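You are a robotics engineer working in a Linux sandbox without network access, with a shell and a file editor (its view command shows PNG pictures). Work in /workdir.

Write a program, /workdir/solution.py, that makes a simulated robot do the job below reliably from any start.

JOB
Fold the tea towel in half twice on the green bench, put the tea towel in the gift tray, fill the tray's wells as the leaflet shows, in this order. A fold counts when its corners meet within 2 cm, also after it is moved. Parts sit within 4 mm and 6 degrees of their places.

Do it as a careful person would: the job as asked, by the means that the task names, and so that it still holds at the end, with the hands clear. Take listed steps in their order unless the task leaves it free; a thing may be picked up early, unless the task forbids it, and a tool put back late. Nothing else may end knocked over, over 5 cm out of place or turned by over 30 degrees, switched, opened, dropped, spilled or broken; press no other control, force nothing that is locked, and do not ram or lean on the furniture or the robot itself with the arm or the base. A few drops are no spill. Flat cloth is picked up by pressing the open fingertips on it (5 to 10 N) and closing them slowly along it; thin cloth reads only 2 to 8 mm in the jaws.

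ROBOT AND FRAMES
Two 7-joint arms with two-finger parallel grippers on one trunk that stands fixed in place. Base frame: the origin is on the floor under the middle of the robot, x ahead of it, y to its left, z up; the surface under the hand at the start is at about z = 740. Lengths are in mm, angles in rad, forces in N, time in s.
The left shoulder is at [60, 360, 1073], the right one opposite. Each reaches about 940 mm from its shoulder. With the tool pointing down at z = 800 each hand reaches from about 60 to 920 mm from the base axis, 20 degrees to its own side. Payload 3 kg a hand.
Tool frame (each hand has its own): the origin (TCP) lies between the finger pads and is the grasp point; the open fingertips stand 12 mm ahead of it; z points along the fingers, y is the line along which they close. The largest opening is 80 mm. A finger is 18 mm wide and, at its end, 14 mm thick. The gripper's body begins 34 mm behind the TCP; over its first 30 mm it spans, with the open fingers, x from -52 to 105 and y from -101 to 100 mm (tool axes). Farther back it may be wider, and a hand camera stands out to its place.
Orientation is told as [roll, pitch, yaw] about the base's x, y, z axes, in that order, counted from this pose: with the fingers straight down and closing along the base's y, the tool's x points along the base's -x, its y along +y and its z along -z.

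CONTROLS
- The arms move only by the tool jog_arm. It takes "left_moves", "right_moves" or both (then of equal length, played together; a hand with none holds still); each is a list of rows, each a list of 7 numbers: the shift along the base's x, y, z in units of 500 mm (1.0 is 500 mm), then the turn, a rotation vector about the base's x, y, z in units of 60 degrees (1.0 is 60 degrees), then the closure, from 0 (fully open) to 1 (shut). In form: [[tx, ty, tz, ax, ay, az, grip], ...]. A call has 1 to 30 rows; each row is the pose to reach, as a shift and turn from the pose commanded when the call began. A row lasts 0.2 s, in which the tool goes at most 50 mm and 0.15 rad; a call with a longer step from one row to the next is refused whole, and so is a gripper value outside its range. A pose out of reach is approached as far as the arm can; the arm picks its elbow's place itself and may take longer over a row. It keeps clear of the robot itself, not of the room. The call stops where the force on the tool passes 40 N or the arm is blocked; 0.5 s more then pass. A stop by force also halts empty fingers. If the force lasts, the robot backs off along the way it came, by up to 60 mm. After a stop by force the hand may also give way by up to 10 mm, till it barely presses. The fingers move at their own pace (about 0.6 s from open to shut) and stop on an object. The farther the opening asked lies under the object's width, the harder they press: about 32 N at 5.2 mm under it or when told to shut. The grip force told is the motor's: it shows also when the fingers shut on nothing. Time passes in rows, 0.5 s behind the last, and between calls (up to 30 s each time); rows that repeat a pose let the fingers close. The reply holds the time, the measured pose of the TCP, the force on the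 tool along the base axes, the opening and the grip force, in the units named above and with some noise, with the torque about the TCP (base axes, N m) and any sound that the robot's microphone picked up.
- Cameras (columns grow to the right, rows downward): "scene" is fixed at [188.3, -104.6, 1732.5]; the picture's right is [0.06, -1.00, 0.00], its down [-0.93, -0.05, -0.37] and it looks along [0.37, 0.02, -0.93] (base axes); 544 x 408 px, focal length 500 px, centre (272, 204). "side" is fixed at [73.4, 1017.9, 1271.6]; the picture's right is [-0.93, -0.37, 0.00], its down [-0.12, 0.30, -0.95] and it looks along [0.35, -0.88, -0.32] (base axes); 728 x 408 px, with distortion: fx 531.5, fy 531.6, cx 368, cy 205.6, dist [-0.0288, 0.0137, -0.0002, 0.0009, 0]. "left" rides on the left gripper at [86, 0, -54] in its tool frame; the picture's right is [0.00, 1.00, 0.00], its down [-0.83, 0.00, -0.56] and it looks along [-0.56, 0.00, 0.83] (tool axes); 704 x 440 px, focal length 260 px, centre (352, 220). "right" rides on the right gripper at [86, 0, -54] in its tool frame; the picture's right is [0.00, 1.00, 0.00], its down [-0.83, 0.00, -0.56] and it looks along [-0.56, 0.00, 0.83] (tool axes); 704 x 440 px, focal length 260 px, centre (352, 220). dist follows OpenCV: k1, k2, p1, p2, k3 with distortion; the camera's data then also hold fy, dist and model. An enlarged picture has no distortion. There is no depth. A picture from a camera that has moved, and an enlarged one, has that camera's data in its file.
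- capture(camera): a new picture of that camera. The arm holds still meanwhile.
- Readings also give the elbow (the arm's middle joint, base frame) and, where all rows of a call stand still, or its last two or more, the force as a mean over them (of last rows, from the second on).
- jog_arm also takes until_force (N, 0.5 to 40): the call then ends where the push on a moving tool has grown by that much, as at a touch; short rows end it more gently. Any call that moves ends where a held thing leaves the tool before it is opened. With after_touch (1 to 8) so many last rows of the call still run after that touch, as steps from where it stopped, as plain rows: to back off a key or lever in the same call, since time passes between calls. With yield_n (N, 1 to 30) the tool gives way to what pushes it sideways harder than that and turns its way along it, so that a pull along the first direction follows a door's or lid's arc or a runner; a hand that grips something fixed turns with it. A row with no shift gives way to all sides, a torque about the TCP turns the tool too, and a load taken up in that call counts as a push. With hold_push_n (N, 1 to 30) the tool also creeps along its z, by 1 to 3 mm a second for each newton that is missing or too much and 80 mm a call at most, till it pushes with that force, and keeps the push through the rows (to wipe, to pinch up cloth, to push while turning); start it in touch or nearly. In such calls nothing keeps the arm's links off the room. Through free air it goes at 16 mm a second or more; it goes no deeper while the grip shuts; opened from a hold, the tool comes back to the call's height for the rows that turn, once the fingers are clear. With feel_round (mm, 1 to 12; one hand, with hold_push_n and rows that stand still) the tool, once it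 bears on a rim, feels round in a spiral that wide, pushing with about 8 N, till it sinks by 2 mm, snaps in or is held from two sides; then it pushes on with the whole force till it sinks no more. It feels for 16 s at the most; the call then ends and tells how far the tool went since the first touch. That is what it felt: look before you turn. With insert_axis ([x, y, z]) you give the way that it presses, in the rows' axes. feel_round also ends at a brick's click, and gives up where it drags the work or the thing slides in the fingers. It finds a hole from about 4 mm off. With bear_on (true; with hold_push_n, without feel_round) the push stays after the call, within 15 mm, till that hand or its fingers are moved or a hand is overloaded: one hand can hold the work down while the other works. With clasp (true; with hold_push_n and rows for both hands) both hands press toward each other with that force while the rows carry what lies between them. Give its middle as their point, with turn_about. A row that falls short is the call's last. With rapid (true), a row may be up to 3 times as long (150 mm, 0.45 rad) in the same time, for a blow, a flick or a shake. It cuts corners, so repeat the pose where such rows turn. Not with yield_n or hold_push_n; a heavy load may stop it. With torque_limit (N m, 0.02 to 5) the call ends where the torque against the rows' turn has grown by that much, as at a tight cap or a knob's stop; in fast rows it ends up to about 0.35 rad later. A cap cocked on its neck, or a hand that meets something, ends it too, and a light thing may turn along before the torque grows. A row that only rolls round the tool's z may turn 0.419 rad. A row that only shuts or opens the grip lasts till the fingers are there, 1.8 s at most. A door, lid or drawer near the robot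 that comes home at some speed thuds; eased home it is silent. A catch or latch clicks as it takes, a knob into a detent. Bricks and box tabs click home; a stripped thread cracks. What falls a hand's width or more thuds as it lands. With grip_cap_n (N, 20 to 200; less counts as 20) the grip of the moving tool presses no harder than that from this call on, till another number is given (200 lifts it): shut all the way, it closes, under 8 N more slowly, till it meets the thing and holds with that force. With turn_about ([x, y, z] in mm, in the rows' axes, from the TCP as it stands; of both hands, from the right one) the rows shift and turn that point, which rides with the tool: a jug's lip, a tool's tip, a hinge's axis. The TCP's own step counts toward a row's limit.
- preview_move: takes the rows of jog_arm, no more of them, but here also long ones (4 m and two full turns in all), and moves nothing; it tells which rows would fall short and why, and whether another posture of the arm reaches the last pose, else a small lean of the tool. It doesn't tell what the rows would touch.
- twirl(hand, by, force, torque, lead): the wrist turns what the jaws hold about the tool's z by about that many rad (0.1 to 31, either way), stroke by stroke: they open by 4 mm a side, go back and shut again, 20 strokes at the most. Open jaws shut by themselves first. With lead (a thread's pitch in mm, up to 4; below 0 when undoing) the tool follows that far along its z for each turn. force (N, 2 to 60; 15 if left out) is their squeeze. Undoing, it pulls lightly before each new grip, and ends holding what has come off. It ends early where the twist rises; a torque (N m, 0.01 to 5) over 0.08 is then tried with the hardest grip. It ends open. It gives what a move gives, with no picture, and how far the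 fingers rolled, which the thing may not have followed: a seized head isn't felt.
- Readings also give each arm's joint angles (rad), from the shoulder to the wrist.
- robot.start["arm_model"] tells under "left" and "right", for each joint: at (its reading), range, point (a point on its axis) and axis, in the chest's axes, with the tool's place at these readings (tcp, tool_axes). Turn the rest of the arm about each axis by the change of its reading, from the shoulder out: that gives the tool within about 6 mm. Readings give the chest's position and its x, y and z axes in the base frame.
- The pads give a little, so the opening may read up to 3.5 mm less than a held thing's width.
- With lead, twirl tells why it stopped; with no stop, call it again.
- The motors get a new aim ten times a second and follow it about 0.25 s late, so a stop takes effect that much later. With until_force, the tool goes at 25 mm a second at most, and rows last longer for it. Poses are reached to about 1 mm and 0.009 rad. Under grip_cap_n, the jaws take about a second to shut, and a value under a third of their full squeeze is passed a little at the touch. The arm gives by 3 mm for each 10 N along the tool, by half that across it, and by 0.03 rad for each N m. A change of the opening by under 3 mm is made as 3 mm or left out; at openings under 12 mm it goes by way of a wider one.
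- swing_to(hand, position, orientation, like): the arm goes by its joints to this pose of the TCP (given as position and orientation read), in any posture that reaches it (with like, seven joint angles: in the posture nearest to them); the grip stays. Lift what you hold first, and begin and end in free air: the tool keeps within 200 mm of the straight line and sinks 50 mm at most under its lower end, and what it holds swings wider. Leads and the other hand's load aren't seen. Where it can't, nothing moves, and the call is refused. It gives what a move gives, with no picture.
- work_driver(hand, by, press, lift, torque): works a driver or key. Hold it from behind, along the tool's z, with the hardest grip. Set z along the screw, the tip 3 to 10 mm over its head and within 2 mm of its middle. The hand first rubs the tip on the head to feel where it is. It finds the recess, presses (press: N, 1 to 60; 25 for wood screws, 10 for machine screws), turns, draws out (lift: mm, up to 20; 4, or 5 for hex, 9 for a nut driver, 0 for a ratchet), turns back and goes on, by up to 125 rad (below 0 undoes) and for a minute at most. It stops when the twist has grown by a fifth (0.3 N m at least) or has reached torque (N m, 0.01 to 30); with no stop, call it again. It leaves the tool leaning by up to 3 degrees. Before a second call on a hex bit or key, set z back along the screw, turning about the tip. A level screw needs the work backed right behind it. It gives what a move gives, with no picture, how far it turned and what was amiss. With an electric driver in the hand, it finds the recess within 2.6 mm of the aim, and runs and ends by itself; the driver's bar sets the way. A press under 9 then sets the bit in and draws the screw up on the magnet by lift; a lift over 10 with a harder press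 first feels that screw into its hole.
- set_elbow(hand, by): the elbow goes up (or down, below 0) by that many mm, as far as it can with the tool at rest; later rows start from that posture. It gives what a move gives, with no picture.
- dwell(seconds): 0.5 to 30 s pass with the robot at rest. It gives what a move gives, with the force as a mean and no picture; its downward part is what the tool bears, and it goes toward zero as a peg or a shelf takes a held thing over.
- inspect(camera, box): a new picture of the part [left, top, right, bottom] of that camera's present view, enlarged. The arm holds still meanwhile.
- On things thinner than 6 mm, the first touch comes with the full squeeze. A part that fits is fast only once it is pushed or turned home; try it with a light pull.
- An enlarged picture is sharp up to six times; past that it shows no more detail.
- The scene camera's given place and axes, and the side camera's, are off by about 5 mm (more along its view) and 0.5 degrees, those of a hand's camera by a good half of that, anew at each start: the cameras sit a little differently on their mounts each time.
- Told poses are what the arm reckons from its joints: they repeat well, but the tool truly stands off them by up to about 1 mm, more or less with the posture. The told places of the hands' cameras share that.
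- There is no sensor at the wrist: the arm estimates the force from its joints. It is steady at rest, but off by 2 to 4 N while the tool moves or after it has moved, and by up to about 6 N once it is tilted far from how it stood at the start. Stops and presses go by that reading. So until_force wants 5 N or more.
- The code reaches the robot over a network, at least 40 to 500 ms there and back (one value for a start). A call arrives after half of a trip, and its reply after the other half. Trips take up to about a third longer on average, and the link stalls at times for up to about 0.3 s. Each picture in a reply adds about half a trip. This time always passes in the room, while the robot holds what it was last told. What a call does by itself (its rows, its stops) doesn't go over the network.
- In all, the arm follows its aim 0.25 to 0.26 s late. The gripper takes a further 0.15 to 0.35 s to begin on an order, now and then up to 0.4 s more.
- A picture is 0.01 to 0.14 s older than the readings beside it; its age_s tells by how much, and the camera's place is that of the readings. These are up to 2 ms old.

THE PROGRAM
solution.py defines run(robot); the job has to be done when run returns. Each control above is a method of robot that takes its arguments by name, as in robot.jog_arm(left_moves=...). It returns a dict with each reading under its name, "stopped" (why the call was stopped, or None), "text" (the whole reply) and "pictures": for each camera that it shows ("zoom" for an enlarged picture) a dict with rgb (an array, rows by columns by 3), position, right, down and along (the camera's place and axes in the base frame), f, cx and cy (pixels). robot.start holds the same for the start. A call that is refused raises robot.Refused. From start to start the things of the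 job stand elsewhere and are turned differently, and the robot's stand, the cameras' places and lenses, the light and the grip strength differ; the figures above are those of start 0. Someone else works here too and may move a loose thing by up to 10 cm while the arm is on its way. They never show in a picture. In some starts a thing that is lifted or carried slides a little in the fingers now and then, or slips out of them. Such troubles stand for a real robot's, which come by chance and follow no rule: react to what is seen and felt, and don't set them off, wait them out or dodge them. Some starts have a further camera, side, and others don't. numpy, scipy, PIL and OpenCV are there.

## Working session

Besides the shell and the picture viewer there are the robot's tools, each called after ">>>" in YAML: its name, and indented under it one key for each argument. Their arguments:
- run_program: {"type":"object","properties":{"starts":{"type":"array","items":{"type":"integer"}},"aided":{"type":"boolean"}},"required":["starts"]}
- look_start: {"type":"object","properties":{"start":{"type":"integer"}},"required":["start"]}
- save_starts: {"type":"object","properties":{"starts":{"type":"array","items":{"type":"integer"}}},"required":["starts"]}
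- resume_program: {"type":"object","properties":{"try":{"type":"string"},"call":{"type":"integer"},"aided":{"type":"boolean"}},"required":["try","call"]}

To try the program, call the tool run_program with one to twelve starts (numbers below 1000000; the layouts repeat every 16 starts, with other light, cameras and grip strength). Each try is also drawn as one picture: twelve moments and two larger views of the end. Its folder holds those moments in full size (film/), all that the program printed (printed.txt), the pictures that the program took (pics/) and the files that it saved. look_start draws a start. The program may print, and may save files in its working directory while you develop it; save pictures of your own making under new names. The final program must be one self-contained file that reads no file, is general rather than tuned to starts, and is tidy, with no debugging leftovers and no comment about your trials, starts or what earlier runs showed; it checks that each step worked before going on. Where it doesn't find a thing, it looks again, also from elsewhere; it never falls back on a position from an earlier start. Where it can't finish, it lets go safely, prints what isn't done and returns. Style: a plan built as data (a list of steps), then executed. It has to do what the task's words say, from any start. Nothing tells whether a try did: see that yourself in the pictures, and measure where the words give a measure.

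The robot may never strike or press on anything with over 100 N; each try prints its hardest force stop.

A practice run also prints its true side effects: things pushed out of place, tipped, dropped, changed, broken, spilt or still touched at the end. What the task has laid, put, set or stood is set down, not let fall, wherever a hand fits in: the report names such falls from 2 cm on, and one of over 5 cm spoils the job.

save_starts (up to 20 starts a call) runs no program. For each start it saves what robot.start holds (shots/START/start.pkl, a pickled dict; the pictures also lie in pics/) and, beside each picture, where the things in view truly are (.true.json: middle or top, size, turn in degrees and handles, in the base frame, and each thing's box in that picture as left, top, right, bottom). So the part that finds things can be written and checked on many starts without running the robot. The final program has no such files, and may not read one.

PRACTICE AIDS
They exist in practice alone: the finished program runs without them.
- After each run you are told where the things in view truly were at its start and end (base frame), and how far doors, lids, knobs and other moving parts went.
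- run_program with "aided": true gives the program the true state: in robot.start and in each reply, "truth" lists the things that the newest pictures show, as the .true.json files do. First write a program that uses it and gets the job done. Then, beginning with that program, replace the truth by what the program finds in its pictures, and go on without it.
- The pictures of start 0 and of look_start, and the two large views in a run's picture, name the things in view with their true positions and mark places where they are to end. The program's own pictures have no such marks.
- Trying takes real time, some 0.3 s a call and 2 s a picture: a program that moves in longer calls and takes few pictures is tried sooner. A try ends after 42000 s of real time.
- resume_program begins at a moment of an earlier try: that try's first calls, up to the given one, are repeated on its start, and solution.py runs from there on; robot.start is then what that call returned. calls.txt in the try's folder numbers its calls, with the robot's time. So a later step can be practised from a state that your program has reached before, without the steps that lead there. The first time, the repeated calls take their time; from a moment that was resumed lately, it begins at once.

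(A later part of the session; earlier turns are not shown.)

```bash
cd /workdir; cat src/h_pack.py src/i_plan.py
```

```text
def grid(xs, ys, zs):
    return np.array(np.meshgrid(xs, ys, zs)).reshape(3, -1).T


class Errand(namedtuple('Errand', 'part pick way place')):
    """A part with the poses for taking, carrying and setting it down."""

    def is_low(self):
        """Whether the part, should it slip, meets the bench before it leaves the fingers."""
        return self.way[:, 2].max() < self.pick[2] + 18


class Packer:
    """Moves the parts with the right hand, low over the bench and clear of their neighbours."""

    HAND = 'right'
    BITE = 10.0         # how far under a part's top the TCP holds it
    PLAY = 22.0         # how much wider than the top the jaws come down
    # Points on the gripper's body, its plug, its camera and the wrist, in tool axes.
    BODY = np.vstack([grid([-19, 19], np.linspace(-101, 101, 13), [-34, -70, -105]),
                      grid([-35, -53], [-17, 17], [-45, -82]), grid([55, 75, 95, 110], [-15, 15], [-48, -80]),
                      [[*55 * heading(angle), -108] for angle in np.arange(12) * math.pi / 6]])
    # Points under the forearm, from the tool's axis towards the shoulder and aside.
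    FOREARM = grid([40, 90, 140, 190], [-45, 0, 45], [0]) @ [1, 1j, 0]

    def __init__(self, cell):
        self.cell, self.arms = cell, cell.arms
        self.errand, self.stood, self.misses = None, {kind: [] for kind in LEAFLET}, Counter()

    # -- looking

    def survey(self):
        """Looks down from one place after another until the tray and all parts are found."""
        cell = self.cell
        low, high = vec(cell.near + 4, cell.right_edge + 8), vec(cell.near + 700, cell.left_edge - 8)
        self.arms.opening[self.HAND] = 80.0
        cell.travel(left=cell.rest_pose('left'))
        pictures, relief = [], None
        for ahead, aside in [(130, 170), (130, 390), (340, 610), (340, 390), (340, 170), (130, 610), (30, 170),
                             (30, 70), (130, 800), (300, 800), (240, 500), (240, 280), (240, 60), (420, 280)]:
            xy = vec(cell.near + ahead, cell.right_edge + aside)
            view = airborne(self.HAND, xy, 1100, min(math.pi, easy_yaw(self.HAND, xy) + 2.35))
            view[4] = max(view[4], 0.4)
            if within_reach(self.HAND, view):
                cell.travel(right=view)
                pictures.append(cell.picture(self.HAND))
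            if len(pictures) >= 5:
                with contextlib.suppress(Trouble):
                    tray = Tray(pictures, low, high)
                    relief = Relief(pictures, low, high, tray, find_parts(pictures, low, high, tray, self.stood))
            if relief and len(relief.parts) == len(LEAFLET):
                break
        self.arms.untwist(self.HAND, most=0.25)
        if not relief:
            raise Trouble('the gift tray is nowhere to be seen')
        return relief

    def calibrate(self, tray):
        """Looks at the wells from four sides to learn how the camera sits on its mount."""
        cell = self.cell
        sightings = [[] for _ in tray.wells]
        for turn, height in (2.2, 380), (0.9, 260), (-0.9, 380), (-2.2, 260):
            yaw = easy_yaw(self.HAND, tray.strip) + turn
            cell.travel(right=cell.viewpoint(self.HAND, tray.strip, height, yaw, 0.4))
            picture = cell.picture(self.HAND)
            for mark, well, radius in zip(sightings, tray.wells, WELL_RADII):
                seen = find_circle(picture, well, WELL_RIM, radius, within=20)
                if seen is not None:
                    mark.append((picture, picture.pixels([*seen, WELL_RIM])))
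        if sum(map(len, sightings)) < 11:
            raise Trouble('the wells do not show from all sides')
        cell.mount[self.HAND] = find_mount([mark for mark in sightings if mark], WELL_RIM)

    def pinpoint(self, near, z, radius, yaw, floor, colour=None):
        """The middle of a circle, seen from close above it."""
        self.cell.travel(right=airborne(self.HAND, near, max(z + 90, floor), yaw))
        self.arms.untwist(self.HAND, most=0.35)
        middle = find_circle(self.cell.picture(self.HAND), near, z, radius, colour, 12 if colour else 20)
        if middle is None:
            raise Trouble('something is no longer where it was seen')
        return middle

    # -- room for the hand

    def holding(self, kind, xy, foot, yaw, tilt):
        """The pose that holds a part standing on this level; it leans about the jaws' own line."""
        return pose(xy, foot + kind.height - self.BITE, yaw, tilt * heading(yaw))

    def lowest(self, relief, heights, kind, xy, yaw, tilt, play):
        """How low the TCP can go, at these places and yaws, before the hand or the forearm meets something."""
        inner = kind.radius + play / 2
        fingers = np.vstack([grid([-9, 9], [inner, inner + 14], [12]), grid([-9, 9], [inner + 26], [-20])])
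        points = np.vstack([self.BODY, fingers, fingers * [1, -1, 1]]) @ tool_axes(pose((0, 0), 0, 0, (tilt, 0))).T
        turn, home = (np.exp(1j * angle)[..., None] for angle in (yaw, np.angle((SHOULDER[self.HAND] - xy) @ [1, 1j])))
        lean = math.sin(tilt) * turn

        def clearing(offsets, above):
            places = xy[..., None, :] + np.stack([offsets.real, offsets.imag], axis=-1)
            return (relief.view.at(heights, places) - above).max(axis=-1)

        return np.maximum(clearing(turn * (points @ [1, 1j, 0]), points[:, 2]),
                          clearing(home * self.FOREARM - 210 * lean, 210 * math.cos(tilt) + 88 * (lean / home).real - 60))

    def best_hold(self, relief, heights, kind, xy, foot, tilt, wish):
        """The pose with the most room around it, turned as little as may be from a wished yaw."""
        options, yaws = [], easy_yaw(self.HAND, xy) + np.linspace(-2.4, 2.4, 49)
        for yaw, lowest in zip(yaws, self.lowest(relief, heights, kind, xy, yaws, tilt, self.PLAY)):
            p = self.holding(kind, xy, foot, yaw, tilt)
            if within_reach(self.HAND, p) and within_reach(self.HAND, shifted(p, dz=50)):
                options.append((min(p[2] - lowest, 16) - 0.6 * abs(yaw - wish), p))
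        return max(options, key=lambda option: option[0], default=(-math.inf, None))

    def plan(self, relief, part, xy, foot):
        """The errand that brings a part to a place on this level, or None where there is no room."""
        heights, options = relief.without(part), []
        for tilt in 0, 0.2, -0.2, 0.3, 0.4, -0.4, 0.5, 0.6, -0.6, -0.75:
            room, place = self.best_hold(relief, heights, part.kind, xy, foot, tilt, 0.0)
            if place is not None:
                room_there, pick = self.best_hold(relief, heights, part.kind, part.xy, part.foot, tilt, place[3])
                if pick is not None and norm(part.xy - SHOULDER[self.HAND]) > REACH:
                    room, place = self.best_hold(relief, heights, part.kind, xy, foot, tilt, pick[3])
                options.append((min(room, room_there), min(room, room_there) - 3 * abs(tilt), pick, place))
        room, _, pick, place = max(options, key=lambda option: option[1], default=(0, 0, None, None))
        return Errand(part, pick, self.low_way(relief, part, pick, place), place) if room > 3 else None

    def plan_aside(self, relief, part):
        """An errand to the free strip to the right of the tray, a low one if there is any."""
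        cell, errands = self.cell, []
        room = ndimage.distance_transform_edt(relief.without(part) < BENCH + 5) * relief.view.step
        spots = grid(cell.near + np.arange(60, 480, 30), cell.right_edge + vec(75, 150), [0])[:, :2]
        spots = [xy for xy in spots if 330 < norm(xy - SHOULDER[self.HAND]) < 750 and relief.view.at(room, xy) > 50]
        for xy in spots[:5]:
            errands += filter(None, [self.plan(relief, part, xy, BENCH)])
            if errands and errands[-1].is_low():
                break
        return min(errands, key=lambda errand: errand.way[:, 2].max(), default=None)

    def low_way(self, relief, part, pick, place):
        """From above one pose to above the other: round things where there is room, else just over them."""
        view, heights, kind, tilt = relief.view, relief.without(part), part.kind, pick[4:] @ heading(pick[3])
        ground = view.highest(relief.without(part, 200), kind.girth + 8)

        def yaw_and_foot(xy):
            gone, left = (np.linalg.norm(xy - p[:2], axis=-1) for p in (pick, place))
            yaw = np.interp(gone / (gone + left + 0.01), [0.15, 0.6], [pick[3], place[3]])
            return yaw, np.maximum(np.maximum(view.at(ground, xy) + 13 * (view.at(ground, xy) > BENCH), BENCH + 7),
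                                   self.lowest(relief, heights, kind, xy, yaw, tilt, 0) + 6 + self.BITE - kind.height)

        yaws, feet = (cv2.resize(layer, heights.shape[::-1]) for layer in yaw_and_foot(view.xy[::2, ::2]))
        lifts, out = feet - BENCH, np.abs((view.xy - SHOULDER[self.HAND]) @ [1, 1j] - 170 * tilt * np.exp(1j * yaws))
        barred = np.pad(((out < 280) | (out > REACH + 25))[10:-10, 10:-10], 10, constant_values=True)
        track = view.easiest_track(view.highest(lifts, 6) + 0.1 * view.highest(lifts, 18) - 5 + 150 * barred,
                                   pick[:2], place[:2])
        way = np.array([self.holding(kind, xy, foot, yaw, tilt) for xy, yaw, foot in zip(track, *yaw_and_foot(track))])
        way[:, 2] = ndimage.maximum_filter1d(way[:, 2], 3)
        rises = np.diff(way[:, 2], prepend=pick[2], append=place[2])
        kept = (np.arange(len(way)) % 5 == 0) | (np.abs(rises[:-1]) > 3) | (np.abs(rises[1:]) > 3)
        return np.repeat(way, kept * (1 + (rises[:-1] > 15)), axis=0)

    # -- the hand on the parts

    def check_hold(self, kind):
        if abs(self.arms.width(self.HAND) - 2 * kind.radius) > 6:
            raise Trouble(f'the {kind.name} is not between the fingers')

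    def bring(self, relief, errand):
        """Takes a part and brings it to just above its place."""
        arms, kind, (part, pick, _, place) = self.arms, errand.part.kind, errand
        floor = max(p.foot + p.kind.height for p in relief.parts if norm(p.xy - part.xy) < 170) + 25
        arms.opening[self.HAND] = 2 * kind.radius + self.PLAY
        pick[:2] = self.pinpoint(part.xy, part.foot + kind.height, kind.radius, pick[3], floor, kind.colour)
        self.errand = errand._replace(way=self.low_way(relief, part, pick, place))
        arms.go(right=[at_height(pick, arms.aim[self.HAND][2]), shifted(pick, dz=self.BITE + 22)])
        if arms.move(step=5, options={'until_force': 10}, right=pick):
            raise Trouble(f'the hand met something at the {kind.name}')
        arms.set_jaws(0, self.HAND)
        self.check_hold(kind)
        arms.go(right=self.errand.way, rest=1)
        self.check_hold(kind)

    def lower(self, place):
        """Goes down until the part bears on something; tells how far above its place that is."""
        for force in 6, 10:
            self.arms.move(step=4, options={'until_force': force}, right=shifted(place, dz=-5))
            short = self.arms.measured(self.HAND)[2] - place[2]
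            if short < 3:
                break
        return short

    def release(self):
        arms = self.arms
        arms.set_jaws(2 * self.errand.part.kind.radius + self.PLAY, self.HAND)
        arms.move(step=30, right=shifted(arms.aim[self.HAND], dz=70))
        self.stood[self.errand.part.kind].append(arms.aim[self.HAND][:2])
        self.errand = None

    def put_back(self):
        """Stands a part that is still in the hand where it was taken, and lets go."""
        arms = self.arms
        if self.errand:
            part, pick, way, _ = self.errand
            if arms.holds(self.HAND) and arms.width(self.HAND) > 2 * part.kind.radius - 6:
                here = arms.aim[self.HAND]
                back = way[int(np.argmin([norm(p[:2] - here[:2]) for p in way]))::-1] + vec(0, 0, 12, 0, 0, 0)
                arms.move(right=[at_height(here, max(here[2], back[0][2])), *back])
                self.lower(pick)
            self.release()

    def set_aside(self, relief, parts, urgent):
        """Stands one of these parts aside: one with a low way, and of such an urgent one."""
        errands = []
        for part in sorted(parts, key=lambda part: (not urgent(part), part.xy[1])):
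            errands += filter(None, [self.plan_aside(relief, part)])
            if errands and errands[-1].is_low():
                break
        if not errands:
            raise Trouble('the hand has no room to stand a part aside')
        errand = errands[-1] if errands[-1].is_low() else errands[0]
        self.bring(relief, errand)
        self.lower(errand.place)
        self.release()

    def seat(self, relief, errand, well):
        """Brings a part to its well and sets it in, a little to one side where it has met the rim."""
        arms, place = self.arms, errand.place
        place[:2] = self.pinpoint(relief.tray.wells[well], WELL_RIM, WELL_RADII[well], place[3], 940)
        place[:2] += (0, -1.8, 1.8)[self.misses[well] % 3] * heading(place[3])
        self.bring(relief, errand)
        for aside in 0, 1.8, -1.8:
            target = shifted(place, *aside * across(heading(place[3])))
            arms.move(right=[at_height(p, place[2] + 36) for p in (arms.aim[self.HAND], target)])
            if self.lower(target) < 12:
                return self.release()
        self.misses[well] += 1
        raise Trouble(f'the {errand.part.kind.name} does not go into its well')


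class Job:
    """The steps of the plan; each one looks before it acts and checks what it has done."""

    def __init__(self, robot):
        self.cell = Cell(robot)
        self.packer = Packer(self.cell)
        self.towel = self.spreader = self.folder = self.outline = self.relief = None

    def look_round(self):
        self.cell.survey()
        self.packer.calibrate(self.take_stock().tray)

    def take_stock(self):
        self.relief = self.packer.survey()
        return self.relief

    def is_in_the_way(self, part):
        depth, y = part.xy[0] - self.cell.near, part.xy[1]
        return (y > self.towel.right_y - 150 or y > self.towel.tray_side - 60 and depth < 440
                or part.kind is FLASK and depth < 430 and y > self.relief.tray.compartment[1] - 200
                or (part.kind is TIN or norm(part.xy - SHOULDER['right']) > REACH + 30) and not self.is_aside(part))

    def is_aside(self, part):
        return part.xy[1] < self.relief.tray.corners()[:, 1].min() - 70

    def clear_bench(self):
        for _ in range(2 * len(LEAFLET)):
            relief = self.take_stock()
            self.towel = Towel(self.cell, relief.tray)
            if not any(map(self.is_in_the_way, relief.parts)):
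                break
            self.packer.set_aside(relief, itertools.filterfalse(self.is_aside, relief.parts), self.is_in_the_way)
        self.spreader, self.folder = Spreader(self.towel), Folder(self.towel)

    def spread(self):
        self.outline = self.spreader.spread()

    def fold_once(self):
        self.outline = self.folder.fold_once(self.outline)
        self.check_size('the first fold', SHORT, LONG / 2)

    def fold_again(self):
        self.outline = self.folder.fold_again(self.outline)
        self.check_size('the second fold', LONG / 2, SHORT / 2)
        if not self.outline.is_neat_packet():
            raise Trouble('the corners do not meet')

    def check_size(self, fold, length, width):
        seen = self.outline.box()[2:]
        if not (-10 < seen[0] - length < 35 and -25 < seen[1] - width < 30):
            raise Trouble(f'after {fold} the towel measures {seen[0]:.0f} by {seen[1]:.0f} mm')

    def put_in_tray(self):
        self.outline = self.folder.put_in_tray(self.towel.packet(self.outline.middle, BENCH), self.relief.tray)
        self.check_size('the move to the tray', LONG / 2, SHORT / 2)
        if not self.relief.tray.encloses(self.outline.points):
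            raise Trouble("the towel lies over the tray's wall")
        self.relief = None

    def fill_well(self, well):
        relief, kind = self.relief or self.take_stock(), LEAFLET[well]
        for _ in range(3):
            if relief.is_filled(well):
                return
            parts = [part for part in relief.loose_parts() if part.kind is kind]
            if not parts:
                raise Trouble(f'no {kind.name} stands on the bench')
            errands = [self.packer.plan(relief, part, relief.tray.wells[well], TRAY_FLOOR) for part in parts]
            if any(errands):
                self.packer.seat(relief, min(filter(None, errands), key=lambda errand: sum(errand.way[:, 2] - errand.pick[2])), well)
            else:
                crowd = [part for part in relief.loose_parts() if norm(part.xy - parts[0].xy) < 160]
                self.packer.set_aside(relief, crowd, lambda part: part.kind is not kind)
            relief = self.take_stock()
        if not relief.is_filled(well):
            raise Trouble(f'the {kind.name} does not stand in its well')

    def let_go(self):
        """Puts down whatever is held and takes the hands clear."""
        self.relief = None
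        self.packer.put_back()
        if self.towel:
            self.towel.put_down()
        self.cell.rest(*HANDS)


# What a step is for, what it does, how many steps to go back where it fails, and how often.
Step = namedtuple('Step', 'goal action back tries')

PLAN = [
    Step('find the bench and the tray', Job.look_round, 0, 3),
    Step('stand the parts clear of the folding place', Job.clear_bench, 0, 6),
    Step('spread the towel', Job.spread, 0, 2),
    Step('fold the towel in half', Job.fold_once, 1, 12),
    Step('fold the towel in half again', Job.fold_again, 2, 8),
    Step('find the tray again', Job.take_stock, 0, 3),
    Step('put the towel in the tray', Job.put_in_tray, 4, 5),
    *(Step(f'stand the {kind.name} in well {well + 1}', functools.partial(Job.fill_well, well=well), 0, 6)
      for well, kind in enumerate(LEAFLET)),
    Step('take the hands clear', Job.let_go, 0, 1),
]


def run(robot):
    job, failures, at = Job(robot), Counter(), 0
    while at < len(PLAN):
        step = PLAN[at]
        try:
            step.action(job)
            at += 1
        except (Trouble, robot.Refused) as trouble:
            print(f'Could not {step.goal}: {trouble}.')
            with contextlib.suppress(robot.Refused):
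                job.let_go()
            failures[at] += 1
            if failures[at] == step.tries:
                print('Not done:', '; '.join(step.goal for step in PLAN[at:]))
                return
            at -= step.back
    print('The job is done.')
```

```bash
cd /workdir; cat src/g_fold.py src/d_cloth.py
```

```text
class Folder:
    """Makes the two folds and takes the packet to the tray."""

    BITES = vec(42, 35)     # how much of the side the near and the far hand rake up
    LIP = vec(-2, -2)
    STROKE = 70

    def __init__(self, towel):
        self.towel, self.cell, self.arms = towel, towel.cell, towel.arms
        self.crease = vec(max(self.cell.near + 230, 555), max(towel.tray_side, -150) + SHORT / 2 + 52)

    def middle_line(self, outline, inset):
        """The hands over both ends of the line that halves the towel's length, the right one in front."""
        middle, axis, _, width = outline.box()
        front, back = (np.mean(outline.edges(middle + out * (width / 2 - 50), axis), axis=0)
                       for out in (across(axis), -across(axis)))
        line = unit(back - front)
        front, back = outline.edges(front, line)
        return Pair.through(front + inset * line, back - inset * line)

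    def along_side(self, outline, axis, depths, insets):
        """The near and the far end of a line that runs this deep inside the side that faces the tray."""
        middle, axis = outline.box()[0], axis * math.copysign(1, axis[0])
        inwards, ends = across(axis), []
        for out, depth, inset in zip((-axis, axis), depths, insets):
            side = outline.edges(middle + 80 * out, inwards)[0]
            ends.append(outline.edges(side + 26 * inwards, out)[1] + (depth - 26) * inwards - inset * out)
        return ends

    def fold_once(self, outline):
        """Lifted by both ends of its middle line, the towel hangs in halves; so it is laid down again."""
        towel, pair = self.towel, self.middle_line(outline, 24)
        towel.come_down(pair, 40)
        towel.take_hold(HANDS)
        towel.over_the_edge(pair, self.crease[1], LONG / 2 - 13)
        towel.draw_in(pair.at(*self.crease))
        return towel.overview(self.crease - (40, 0))

    def take_side(self, outline):
        """Rakes up the side that faces the tray; tells where the hands are and where they have to lay it."""
        towel = self.towel
        for bites in self.BITES, self.BITES + 5, self.BITES + 10:
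            inwards = outline.box()[1]
            spots = self.along_side(outline, across(inwards), (bites - 8) / 2, (20, 22))
            ends = [outline.edges(spot, inwards, 20)[1] - lip * inwards - 8 * across(inwards)
                    for spot, lip in zip(spots, bites + self.LIP)]
            pair = Pair.through(*spots, 0.2)
            self.arms.opening.update(right=bites[0] + 8, left=bites[1] + 8)
            towel.come_down(pair, None, -0.02)
            if towel.rake(inwards) and self.arms.width('right') > 2.85:
                return pair._replace(middle=pair.middle + 23 * inwards), Pair.through(*ends, pair.lean).closer(-1)
            self.arms.set_jaws(40, *HANDS)
            self.arms.rise(60, *HANDS)
            towel.part(pair)
            outline = towel.overview(self.crease - (40, 0))
        raise Trouble('the side does not come between the fingers')

    def fold_again(self, outline):
        """Turns one side over onto the other."""
        towel, (pair, end) = self.towel, self.take_side(outline)
        towel.follow(pair.poses(70, -45), pair.poses(105, -norm(end.middle - pair.middle) / 2, 0.1), step=30)
        towel.follow(end.poses(70, 45, 0.3), end.poses(22, 0, 0.35), step=20, rest=1)
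        towel.check_hold(*HANDS)
        self.arms.set_jaws(40, *HANDS)
        towel.follow(end.poses(22, -14, 0.2), end.poses(35, -26, 0.2), end.poses(80, -36), step=10, within=40, opening=80)
        self.stroke_down(end)
        towel.part(end)
        return towel.packet(end.middle - (0, 60), BENCH)

    def stroke_down(self, pair):
        """One finger of each hand pins the packet while the other strokes its open side flat."""
        self.towel.follow(*(pair.poses(high, 16, -0.015) for high in (60, 22, 10)), rest=1, opening=0, within=20)
        stroke = [(-pair.forwards * max(0, gap - 5) / 2, gap) for gap in np.linspace(10, self.STROKE, 12)]
        self.towel.press(dict.fromkeys(HANDS, stroke), 9.0)
        self.arms.rise(50, *HANDS)

    def draw_near(self, outline):
        """Slides the packet towards the tray where its closed corner is a long reach for the right hand."""
        near, far = self.along_side(outline, outline.box()[1], (30, 30), (0, 0))
        way = vec(0, SHOULDER['right'][1] + math.sqrt((REACH - 10) ** 2 - (far[0] + 30 - SHOULDER['right'][0]) ** 2) - far[1])
        if way[1] > -10:
            return outline
        self.cell.travel(opening=80, right=pose((near + far) / 2, TOUCH + 10, angle_of(far - near) + math.pi / 2))
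        self.towel.press({'right': [(way * part, 80) for part in np.linspace(0.05, 1, 20)]}, 6.0)
        self.arms.rise(50, 'right')
        return self.towel.packet(outline.middle + way, BENCH)

    def plough(self, pair):
        """A finger of the left hand runs along under the lifted fold and stands it up between the jaws."""
        for deeper in 0, 7, 14:
            for entry in 65, 55, 45, 30:
                stations = (entry, 70, -11), (entry, 16, -11), (entry - 5, 16, 20 + deeper), (13, 16, 27 + deeper)
                way = [pair.closer(by).poses(high, ahead, 0.25)['left'] for by, high, ahead in stations]
                if self.arms.can_follow('left', way):
                    break
            self.arms.go(step=12, rest=1, left=way)
            self.towel.clasp('left', pair.closer(13).poses(9, deeper - 9)['left'])
            if self.arms.width('left') > FOUR_SHEETS:
                return
            self.towel.let_go('left')
        raise Trouble('the fold does not come between the fingers')

    def put_in_tray(self, outline, tray):
        """Takes it by the fold, the closed corner first, and draws it in over the tray's wall."""
        towel, outline = self.towel, self.draw_near(outline)
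        pair = Pair.through(*self.along_side(outline, outline.box()[1], (25, 25), (25, 20))[::-1], 0.25)
        towel.come_down(pair, 60)
        self.arms.move(opening=80, left=pair.poses(70)['left'])
        towel.take_hold(['right'], FOUR_SHEETS)
        self.arms.go(step=8, rest=2, right=at_height(self.arms.aim['right'], TOUCH + 85))
        towel.check_hold('right')
        self.plough(pair)
        pair = pair.closer(4)
        end = pair.at(*tray.compartment, angle_of(tray.along) + math.pi)
        towel.follow(pair.poses(65, -15), end.poses(70, 100, 0.2), end.poses(60, 20, 0.2), end.poses(36, -55, 0.2),
                     end.poses(26, -38, 0.2), step=20, within=20)
        towel.check_hold(*HANDS)
        self.arms.set_jaws(40, *HANDS)
        self.arms.move(step=30, **{hand: [end.poses(50, -55, 0.2)[hand], end.poses(high, -45)[hand]]
                                   for hand, high in zip(HANDS, (100, 200))})
        self.arms.move(left=[shifted(self.arms.aim['left'], *by * end.forwards, dz) for by, dz in ((120, 0), (300, 80))])
        return towel.packet(tray.compartment, TRAY_FLOOR)


# ---------------------------------------------------------------- the towel's outline

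LONG, SHORT = 450.0, 320.0      # the towel's sides
TWO_SHEETS = 1.65               # the least that a pleat reads in the jaws
FOUR_SHEETS = 3.25              # and a pleat of two layers
CHECK = 39.0                    # from stripe to stripe


class Outline:
    """The towel's silhouette on the bench."""

    def __init__(self, view):
        self.view, self.mask = view, np.pad(view.towel()[1:-1, 1:-1], 1)
        self.points = view.xy[self.mask]
        if len(self.points) * view.step ** 2 < 1200:
            raise Trouble('the towel is not in view')
        self.area = len(self.points) * view.step ** 2
        self.depth = ndimage.distance_transform_edt(self.mask) * view.step
        self.middle = self.points.mean(axis=0)

    def thickest(self):
        score = self.depth[self.mask] - 0.3 * np.linalg.norm(self.points - self.middle, axis=1)
        return self.points[np.argmax(score)]

    def tip(self, outwards, around=None, within=90.0):
        """The sharp point that reaches farthest outwards, and the way into the cloth from it."""
        angle = 2 * math.pi * self.view.share(self.mask, 40)
        rim = self.mask & (self.depth < 1.5 * self.view.step)
        if around is not None:
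            rim &= np.linalg.norm(self.view.xy - around, axis=-1) < within
        if rim.sum() < 10:
            raise Trouble('no corner of the towel is where it should lie')
        score = self.view.xy[rim] @ outwards - 70 * np.maximum(angle[rim], 1.2) - 25 * angle[rim]
        tip = self.view.xy[rim][np.argmax(score)]
        close = self.points[np.linalg.norm(self.points - tip, axis=1) < 70]
        return tip, unit(close.mean(axis=0) - tip)

    def fill(self, tip, radius=45.0):
        """The angle that the cloth takes up around a tip."""
        close = np.linalg.norm(self.points - tip, axis=1) < radius
        return 2 * close.sum() * self.view.step ** 2 / radius ** 2

    def cross_section(self, spot, direction):
        """The middle and half the width of the cloth along a line through spot."""
        steps = np.arange(70.0)
        runs = [np.argmin(np.append(self.view.at(self.mask, spot + side * steps[:, None] * direction), False))
                for side in (1, -1)]
        return spot + direction * np.clip((runs[0] - runs[1]) / 2, -15, 15), sum(runs) / 2

    def edges(self, spot, direction, band=30.0):
        """The two places where a band through spot leaves the cloth, the one ahead last."""
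        steps = np.arange(-LONG, LONG, 0.5)
        lines = spot + np.linspace(-band / 2, band / 2, 15)[:, None, None] * across(direction)
        inside = self.view.at(self.mask, lines + steps[:, None] * direction)
        if not inside.any(axis=1).all():
            raise Trouble('the towel does not lie as expected')
        return (spot + steps[inside.argmax(axis=1)].mean() * direction,
                spot + steps[::-1][inside[:, ::-1].argmax(axis=1)].mean() * direction)

    def stripes(self, spot, radius, angles):
        """The strength and the phase of the check's wave around a spot, in each of these directions."""
        offsets = self.view.xy - spot
        weights = np.exp(-2 * (offsets ** 2).sum(axis=-1) / radius ** 2) * (self.depth > 4)
        close = weights > 0.02
        if close.sum() < 50:
            raise Trouble('the towel does not lie as expected')
        weights, blue = weights[close] / weights[close].sum(), self.view.blue[close]
        blue = blue - weights @ blue
        waves = np.exp(2j * math.pi / CHECK * offsets[close] @ [np.cos(angles), np.sin(angles)])
        return weights * blue @ waves / math.sqrt(weights @ blue ** 2)

    def weave(self, spot):
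        """The direction of the stripes around a spot, up to a quarter turn."""
        angles = np.arange(90) * math.pi / 90
        return angles[np.argmax(np.abs(self.stripes(spot, 50, angles)).reshape(2, 45).sum(axis=0))]

    def box(self):
        """Middle, long axis (pointing left), length and width of the box around it."""
        middle, (a, b), degrees = cv2.minAreaRect(self.points.astype(np.float32))
        angle = math.radians(degrees) + (0 if a >= b else math.pi / 2)
        return vec(*middle), heading(nearest_turn(angle, math.pi / 2, math.pi)), max(a, b), min(a, b)

    def corner(self, outwards, around=None):
        """The middle of what reaches farthest outwards, be it sharp or blunt."""
        points = self.points if around is None else self.points[np.linalg.norm(self.points - around, axis=1) < 80]
        if len(points) < 50:
            raise Trouble('no corner of the towel is where it should lie')
        return points[points @ outwards > (points @ outwards).max() - 3].mean(axis=0)

    def bisectors(self):
        """Out through the near right, near left, far left and far right corner."""
        axis = self.box()[1]
        return [unit(a * axis + b * across(axis)) for a, b in ((-1, 1), (1, 1), (1, -1), (-1, -1))]

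    def corners(self):
        return np.array([self.corner(outwards) for outwards in self.bisectors()])

    def bluntness(self, corner):
        """Below zero for a corner that lies open, above it for one that is turned up or under."""
        return self.fill(corner, 30) - 2.22

    def lies_flat(self, bluntness=0.0):
        """Whether it lies across the bench with its full sides and diagonals and with square corners."""
        corners = self.corners()
        sides = np.linalg.norm(corners - np.roll(corners, -1, axis=0), axis=1)
        diagonals = np.linalg.norm(corners[:2] - corners[2:], axis=1)
        return (self.area > 0.99 * LONG * SHORT and abs(self.box()[1][0]) < 0.3
                and np.abs(sides - (LONG, SHORT, LONG, SHORT) - 5).max() < 14
                and diagonals.mean() > math.hypot(LONG, SHORT) - 6.5
                and max(map(self.bluntness, corners)) < bluntness)

    def lies_face_up(self):
        """The check sits off the middle of the flat towel, and the back shows it mirrored."""
        middle, axis = self.box()[:2]
        return np.angle(self.stripes(middle, LONG, angle_of(axis) + vec(0, math.pi / 2))).prod() < 0

    def is_neat_packet(self):
        """Whether no layer sticks out at the open end and the top layer's stripes run on to the edges."""
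        middle, axis = self.box()[:2]
        axis = axis * math.copysign(1, axis[0])
        angles = angle_of(axis) + np.linspace(-0.1, 0.1, 9)
        lengthwise, crosswise = (np.abs(self.stripes(middle - 40 * axis, 140, angles + turn)).max()
                                 for turn in (0, math.pi / 2))
        return (math.dist(*self.edges(middle - 85 * axis, across(axis), 20)) < SHORT / 2 + 11
                and math.dist(*self.edges(middle + 55 * across(axis), axis, 20)) < LONG / 2 + 7
                and lengthwise > 0.335 and crosswise > 0.315)

    def lies_folded(self):
        _, _, length, width = self.box()
        return 0.82 * length * width < self.area < 0.58 * LONG * SHORT and length < SHORT + 40

    def whole(self):
        """Whether the picture goes on all round the towel."""
        return (self.view.grow(self.mask, 6) & ~self.view.seen).sum() * self.view.step ** 2 < 300
```

```bash
cd /workdir; sed -n 1,300p src/f_job.py
```

```text
# Where to pinch, the line along which the fingers close, their opening, the way in which
# the cloth leads from there to the other hand, and whether the fingertips stand on it.
Pinch = namedtuple('Pinch', 'spot closing opening lead on_cloth', defaults=[True])


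class Pair(namedtuple('Pair', 'middle angle span lean')):
    """Both hands on a line that runs from the right to the left one; they lean apart and close across it."""

    @classmethod
    def through(cls, right, left, lean=0.0):
        line = left - right
        return cls((right + left) / 2, nearest_turn(angle_of(line), math.pi / 2), norm(line), lean)

    @property
    def forwards(self):
        return -across(heading(self.angle))

    def at(self, x, y, angle=math.pi / 2):
        return self._replace(middle=vec(x, y), angle=angle)

    def closer(self, by):
        return self._replace(span=self.span - 2 * by)

    def spot(self, hand):
        return self.middle + OUTWARDS[hand][1] * heading(self.angle) * self.span / 2

    def apart(self, span):
        """Side by side, as the hands come and go."""
        return self._replace(angle=np.clip(self.angle, 0.9, math.pi - 0.9), span=max(self.span, span), lean=0)

    def poses(self, high, ahead=0.0, tip=0.0):
        """The hands this high over the bench, shifted and with the fingers tipped across their line."""
        return {hand: airborne(hand, self.spot(hand) + ahead * self.forwards, TOUCH + high,
                               self.angle - (math.pi if hand == 'left' else 0),
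                               tip * self.forwards - side * self.lean * heading(self.angle))
                for hand, side in zip(HANDS, (1, -1))}


class Towel:
    """Looking at the towel and handling it; it is always laid by drawing it along as it comes down."""

    def __init__(self, cell, tray):
        self.cell, self.arms = cell, cell.arms
        near_hem = max(cell.near + np.interp(cell.near, [330, 430], [45, 35]), 305)
        self.hems = {-1: near_hem, 1: near_hem + SHORT}
        reach = SHOULDER['right'][1] + math.sqrt(REACH ** 2 - (self.hems[1] - 40 - SHOULDER['right'][0]) ** 2)
        self.tray_side = tray.corners()[:, 1].max()
        self.right_y = min(max(min(reach - 20, reach / 2 + 15), self.tray_side + 65), cell.left_edge - 530)
        self.middle = vec(near_hem + SHORT / 2, self.right_y + LONG / 2)
        self.gathered = {}

    # -- looking

    def outline(self, hand, level=BENCH + 2, step=1.5):
        cell = self.cell
        return Outline(TopView(cell.picture(hand), (cell.near - 20, cell.right_edge),
                               (cell.near + WORK_DEPTH, cell.left_edge + 20), level, step))

    def overview(self, xy, height=420.0):
        """The outline from above, by the right hand's camera unless that hand holds the towel."""
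        cell = self.cell
        if self.arms.holds('right'):
            cell.travel(left=cell.viewpoint('left', xy, height, ahead=0.45))
            return self.outline('left')
        cell.travel(opening=80, left=cell.rest_pose('left'),
                    right=cell.viewpoint('right', (xy[0], min(xy[1], self.right_y + 130)), height, ahead=0.5))
        self.arms.untwist(*HANDS)
        return self.outline('right')

    def find(self):
        """Looks from one place after another until the whole towel shows."""
        outlines = []
        for shift in (0, 0), (-60, -330), (90, 0), (90, -330):
            with contextlib.suppress(Trouble):
                outlines.append(self.overview(self.middle + shift))
                if outlines[-1].whole():
                    break
        if not outlines:
            raise Trouble('the towel is nowhere to be seen')
        return max(outlines, key=lambda outline: outline.area)

    def packet(self, xy, floor):
        """The outline of the twice folded towel, seen from straight above its fold."""
        cell = self.cell
        cell.travel(opening=80, left=cell.rest_pose('left'), right=cell.viewpoint('right', xy, 280, math.pi / 2, 0.45))
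        self.arms.untwist(*HANDS)
        return self.outline('right', floor + 4, 1.0)

    def close_look(self, places, yaws):
        cell = self.cell
        cell.travel(**{hand: cell.viewpoint(hand, xy, 200, yaws[hand]) for hand, xy in places.items()})
        return {hand: self.outline(hand) for hand in places}

    # -- the fingers on the cloth

    def stance(self, hand, pinch, turn=0.0):
        """The pose for a pinch, leaning only about the line along which the fingers close."""
        out = pinch.spot - SHOULDER[hand]
        side = across(pinch.closing) * math.copysign(1, across(pinch.closing) @ out)
        lean = min(0.55, max(0.0, norm(out) - REACH) / 170 / max(0.2, side @ unit(out)))
        easy = easy_yaw(hand, pinch.spot)
        if lean > 0.22:
            yaw = nearest_turn(angle_of(-side), easy)
        else:
            yaw = nearest_turn(angle_of(side), easy - np.clip(turn / 2, -0.85, 0.85), math.pi)
        return pose(pinch.spot, TOUCH + 5 + 7 * lean, yaw, side * lean)

    def touch_down(self, hands):
        """Sinks slowly until the fingertips bear on the bench or on a pile of cloth."""
        aims = self.arms.aim
        while hands:
            stopped = self.arms.move(step=1, options={'until_force': 14},
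                                     **{hand: at_height(aims[hand], TOUCH - 1 + 7 * norm(aims[hand][4:])) for hand in hands})
            others = [hand for hand in hands if stopped and hand not in stopped]
            hands = others if len(others) < len(hands) else []

    def press(self, strokes, push):
        """With the fingertips pressed down, takes each hand through its shifts and openings."""
        self.touch_down(list(strokes))
        rows = {}
        for hand, stroke in strokes.items():
            start = self.arms.aim[hand]
            rows[hand] = [(start, self.arms.opening[hand])] * 2
            rows[hand] += [(shifted(start, *shift), opening) for shift, opening in stroke]
        return self.arms.jog(rows, hold_push_n=push)

    def pleat(self, hands):
        """Closes the fingers along the cloth, so that it rises between them."""
        self.gathered.update({hand: self.arms.opening[hand] for hand in hands})
        if self.press({hand: [(vec(0, 0), self.gathered[hand] * part) for part in np.linspace(0.8, 0, 5)]
                       for hand in hands}, 9.0):
            self.arms.set_jaws(0, *hands)

    def unpleat(self, slides):
        """Presses the pleats down and strokes them open while the hands slide so far; then rises."""
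        self.press({hand: [(slide * part, self.gathered[hand] * part) for part in np.linspace(0.2, 1, 5)]
                    for hand, slide in slides.items()}, 8.0)
        self.arms.rise(50, *slides)

    def take_hold(self, hands, least=TWO_SHEETS):
        """Pleats the cloth and tries the hold with a small lift; a hand with too little tries again, wider."""
        arms, stances = self.arms, dict(self.arms.aim)
        for attempt in range(3):
            if attempt:
                arms.opening.update({hand: min(80.0, self.gathered[hand] + 10) for hand in hands})
                arms.move(step=5, rest=1, **{hand: stances[hand] for hand in hands})
            self.pleat(hands)
            arms.move(step=8, rest=2, **{hand: at_height(arms.aim[hand], TOUCH + 22) for hand in hands})
            hands = [hand for hand in hands if arms.width(hand) < least]
            if not hands:
                return
        raise Trouble('the towel does not come between the fingers')

    def rake(self, inwards):
        """One finger of each hand pins the layers down while the other pushes their edge up against it."""
        arms = self.arms
        for _ in range(3):
            arms.opening.update({hand: arms.width(hand) for hand in HANDS})
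            rows = math.ceil(max(arms.opening.values()) / 3.6)
            shut = np.clip(np.arange(-1, rows + 5) / rows, 0, 1)        # the jaws answer later than the arm
            if rows < 3 or not self.press({hand: [(inwards * (gap - 3) / 2 * (a + b) / 2, gap * (1 - c))
                                                  for a, b, c in zip(shut, shut[1:], shut[2:])]
                                           for hand, gap in arms.opening.items()}, 12.0):
                break
        arms.move(step=8, rest=2, opening=0,
                  **{hand: at_height(shifted(arms.aim[hand], *5 * inwards), TOUCH + 22) for hand in HANDS})
        return all(map(arms.holds, HANDS))

    def clasp(self, hand, end):
        """Closes the fingers, on the way to a pose, on cloth that already stands between them."""
        start, opening = self.arms.aim[hand], self.arms.opening[hand]
        self.arms.jog({hand: [(end + (start - end) * min(1, part * 1.3), opening * part)
                              for part in (*np.linspace(0.9, 0, 10), 0, 0)]})

    def pinch(self, pinches, rise=0.0):
        """Pinches the cloth up; tells for each hand the yaw that has it leading inwards."""
        stances, yaws = {}, {}
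        for hand, pinch in pinches.items():
            turn = nearest_turn(angle_of(-OUTWARDS[hand]) - angle_of(pinch.lead), 0)
            stances[hand] = shifted(self.stance(hand, pinch, turn), dz=rise if pinch.on_cloth else 0)
            easy = easy_yaw(hand, self.middle + OUTWARDS[hand] * LONG / 2)
            yaws[hand] = np.clip(stances[hand][3] + turn, easy - WRIST_TRAVEL + 0.5, easy + WRIST_TRAVEL - 0.5)
            self.arms.opening[hand] = pinch.opening
        self.cell.travel(**stances)
        pressed = [hand for hand, pinch in pinches.items() if pinch.on_cloth]
        if pressed:
            self.take_hold(pressed)
        for hand in pinches.keys() - pressed:
            self.arms.move(step=1, **{hand: shifted(stances[hand], dz=-3.7)})
            self.arms.set_jaws(0, hand)
            self.gathered[hand] = 45.0
        if not all(TWO_SHEETS < self.arms.width(hand) < 20 for hand in pinches):
            raise Trouble('the towel is not between the fingers')
        return yaws

    def check_hold(self, *hands):
        for hand in hands:
            if not self.arms.holds(hand):
                raise Trouble(f'the towel has slipped out of the {hand} hand')

    def let_go(self, *hands):
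        """Opens just above the bench and rises."""
        arms = self.arms
        hands = [hand for hand in hands if arms.opening[hand] < 80]
        if hands:
            arms.move(**{hand: at_height(arms.aim[hand], max(arms.aim[hand][2], TOUCH + 7)) for hand in hands})
            arms.set_jaws(80, *hands)
            arms.rise(50, *hands)

    # -- carrying it by its tips

    def lift(self, starts):
        self.arms.raise_elbows(*starts)
        rises = {}
        for hand, start in starts.items():
            here = self.arms.aim[hand]
            rises[hand] = airborne(hand, here[:2], (here[2] + start[2]) / 2, here[3])
        self.arms.go(step=40, rest=2, within=25, **{hand: [rises[hand], starts[hand]] for hand in starts})
        self.check_hold(*starts)

    def path(self, hand, end, way, length, drag):
        """The poses that lay hanging cloth of this length behind the hand."""
        profile = [(length + drag, length + 15), (length, length - 30), (length / 2, length / 2 - 18),
                   (35, 24), (0, 10)]
        return [airborne(hand, end[:2] - way * back, TOUCH + high, end[3]) for back, high in profile]

    def path_over_edge(self, hand, end):
        """The poses that let the towel down in front of the bench and draw it in over the edge."""
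        near = self.cell.near
        profile = [(max(near, 330), SHORT), (near - 33, SHORT), (near - 33, SHORT - 90), (near + 30, 130),
                   (near + 130, 70), (end[0] - 35, 24), (end[0], 10)]
        return [airborne(hand, (x, end[1]), TOUCH + high, end[3]) for x, high in profile]

    def lay(self, hand, end, way, length, drag):
        """Lifts the towel clear and lays it, moving along way, until the hand is at end."""
        path = self.path(hand, end, way, length, drag)
        self.lift({hand: path[0]})
        self.arms.untwist(hand)
        self.arms.go(step=30, **{hand: path[1:]})
        self.check_hold(hand)

    def stretch_and_lay(self, yaws, way, inset, longest):
        """Pulls the hanging towel taut between the hands and lays it across the bench; tells their span."""
        arms = self.arms
        span = np.clip(norm(arms.aim['left'][:2] - arms.aim['right'][:2]) - 15, 300, longest - 15)
        end, drag = vec(self.hems[way], self.right_y) + inset, min(50, 72 - inset[0])
        ends = {'right': pose(end, 0, yaws['right']), 'left': pose(end + (0, span), 0, yaws['left'])}
        path = self.path_over_edge if way > 0 else functools.partial(self.path, way=vec(way, 0), length=SHORT - 20, drag=drag)
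        self.lift({hand: path(hand, end)[0] for hand, end in ends.items()})
        arms.move(step=10, options={'until_force': 5.5}, left=shifted(arms.aim['left'], dy=longest - span))
        self.check_hold(*HANDS)
        taut = arms.aim['left'][1] - arms.aim['right'][1]
        ends['left'][1] = ends['right'][1] + 0.96 * taut
        arms.go(step=30, within=20, **{hand: path(hand, end) for hand, end in ends.items()})
        self.check_hold(*HANDS)
        return taut

    def put_down(self):
        """Lays whatever the hands still hold on the free part of the bench and lets go."""
        arms = self.arms
        held = [hand for hand in HANDS if arms.holds(hand) and arms.aim[hand][2] > TOUCH + 130]
        self.let_go(*(hand for hand in HANDS if not arms.holds(hand) or arms.aim[hand][2] < TOUCH + 30))
        if len(held) == 2:
            middle = (arms.aim['left'][:2] + arms.aim['right'][:2]) / 2
            ends = {hand: arms.aim[hand][:2] - middle + (self.middle[0], max(middle[1], self.right_y + 130))
                    for hand in HANDS}
            arms.move(step=30, **{hand: [airborne(hand, ends[hand], z, arms.aim[hand][3])
                                         for z in (max(arms.aim[hand][2], 1000), TOUCH + 22)] for hand in HANDS})
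        elif held:
            hand = held[0]
            self.cell.rest(HANDS[hand == 'left'])
            end = pose(self.middle + OUTWARDS[hand] * 160, 0, arms.aim[hand][3])
            start = airborne(hand, self.middle - OUTWARDS[hand] * 60, TOUCH + 420, end[3])
            arms.move(step=30, **{hand: [airborne(hand, arms.aim[hand][:2], start[2], end[3]), start,
                                         airborne(hand, end[:2], TOUCH + 20, end[3])]})
        if any(arms.holds(hand) and arms.aim[hand][2] > TOUCH + 45 for hand in HANDS):
            arms.move(step=30, **{hand: airborne(hand, arms.aim[hand][:2], TOUCH + 40, arms.aim[hand][3])
                                  for hand in HANDS if arms.holds(hand)})
        self.let_go(*HANDS)

    # -- carrying it by a line across it

    def follow(self, *stations, **how):
        self.arms.go(**{hand: [station[hand] for station in stations] for hand in HANDS}, **how)

    def come_down(self, pair, opening, tip=0.0):
        """From apart to where the hands all but touch the cloth."""
        self.cell.travel(opening=opening, **pair.apart(220).poses(200))
        self.follow(pair.poses(100), pair.poses(20, 0, tip), pair.poses(8, 0, tip), rest=1)

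    def part(self, pair):
        """The hands open, rise and go apart."""
        self.arms.opening.update(left=80.0, right=80.0)
        ends = pair.apart(330).poses(250)
        self.arms.move(**ends)
        for hand in HANDS:
            if norm(self.arms.aim[hand][:3] - ends[hand][:3]) > 40:
                self.arms.swing(hand, ends[hand])
```

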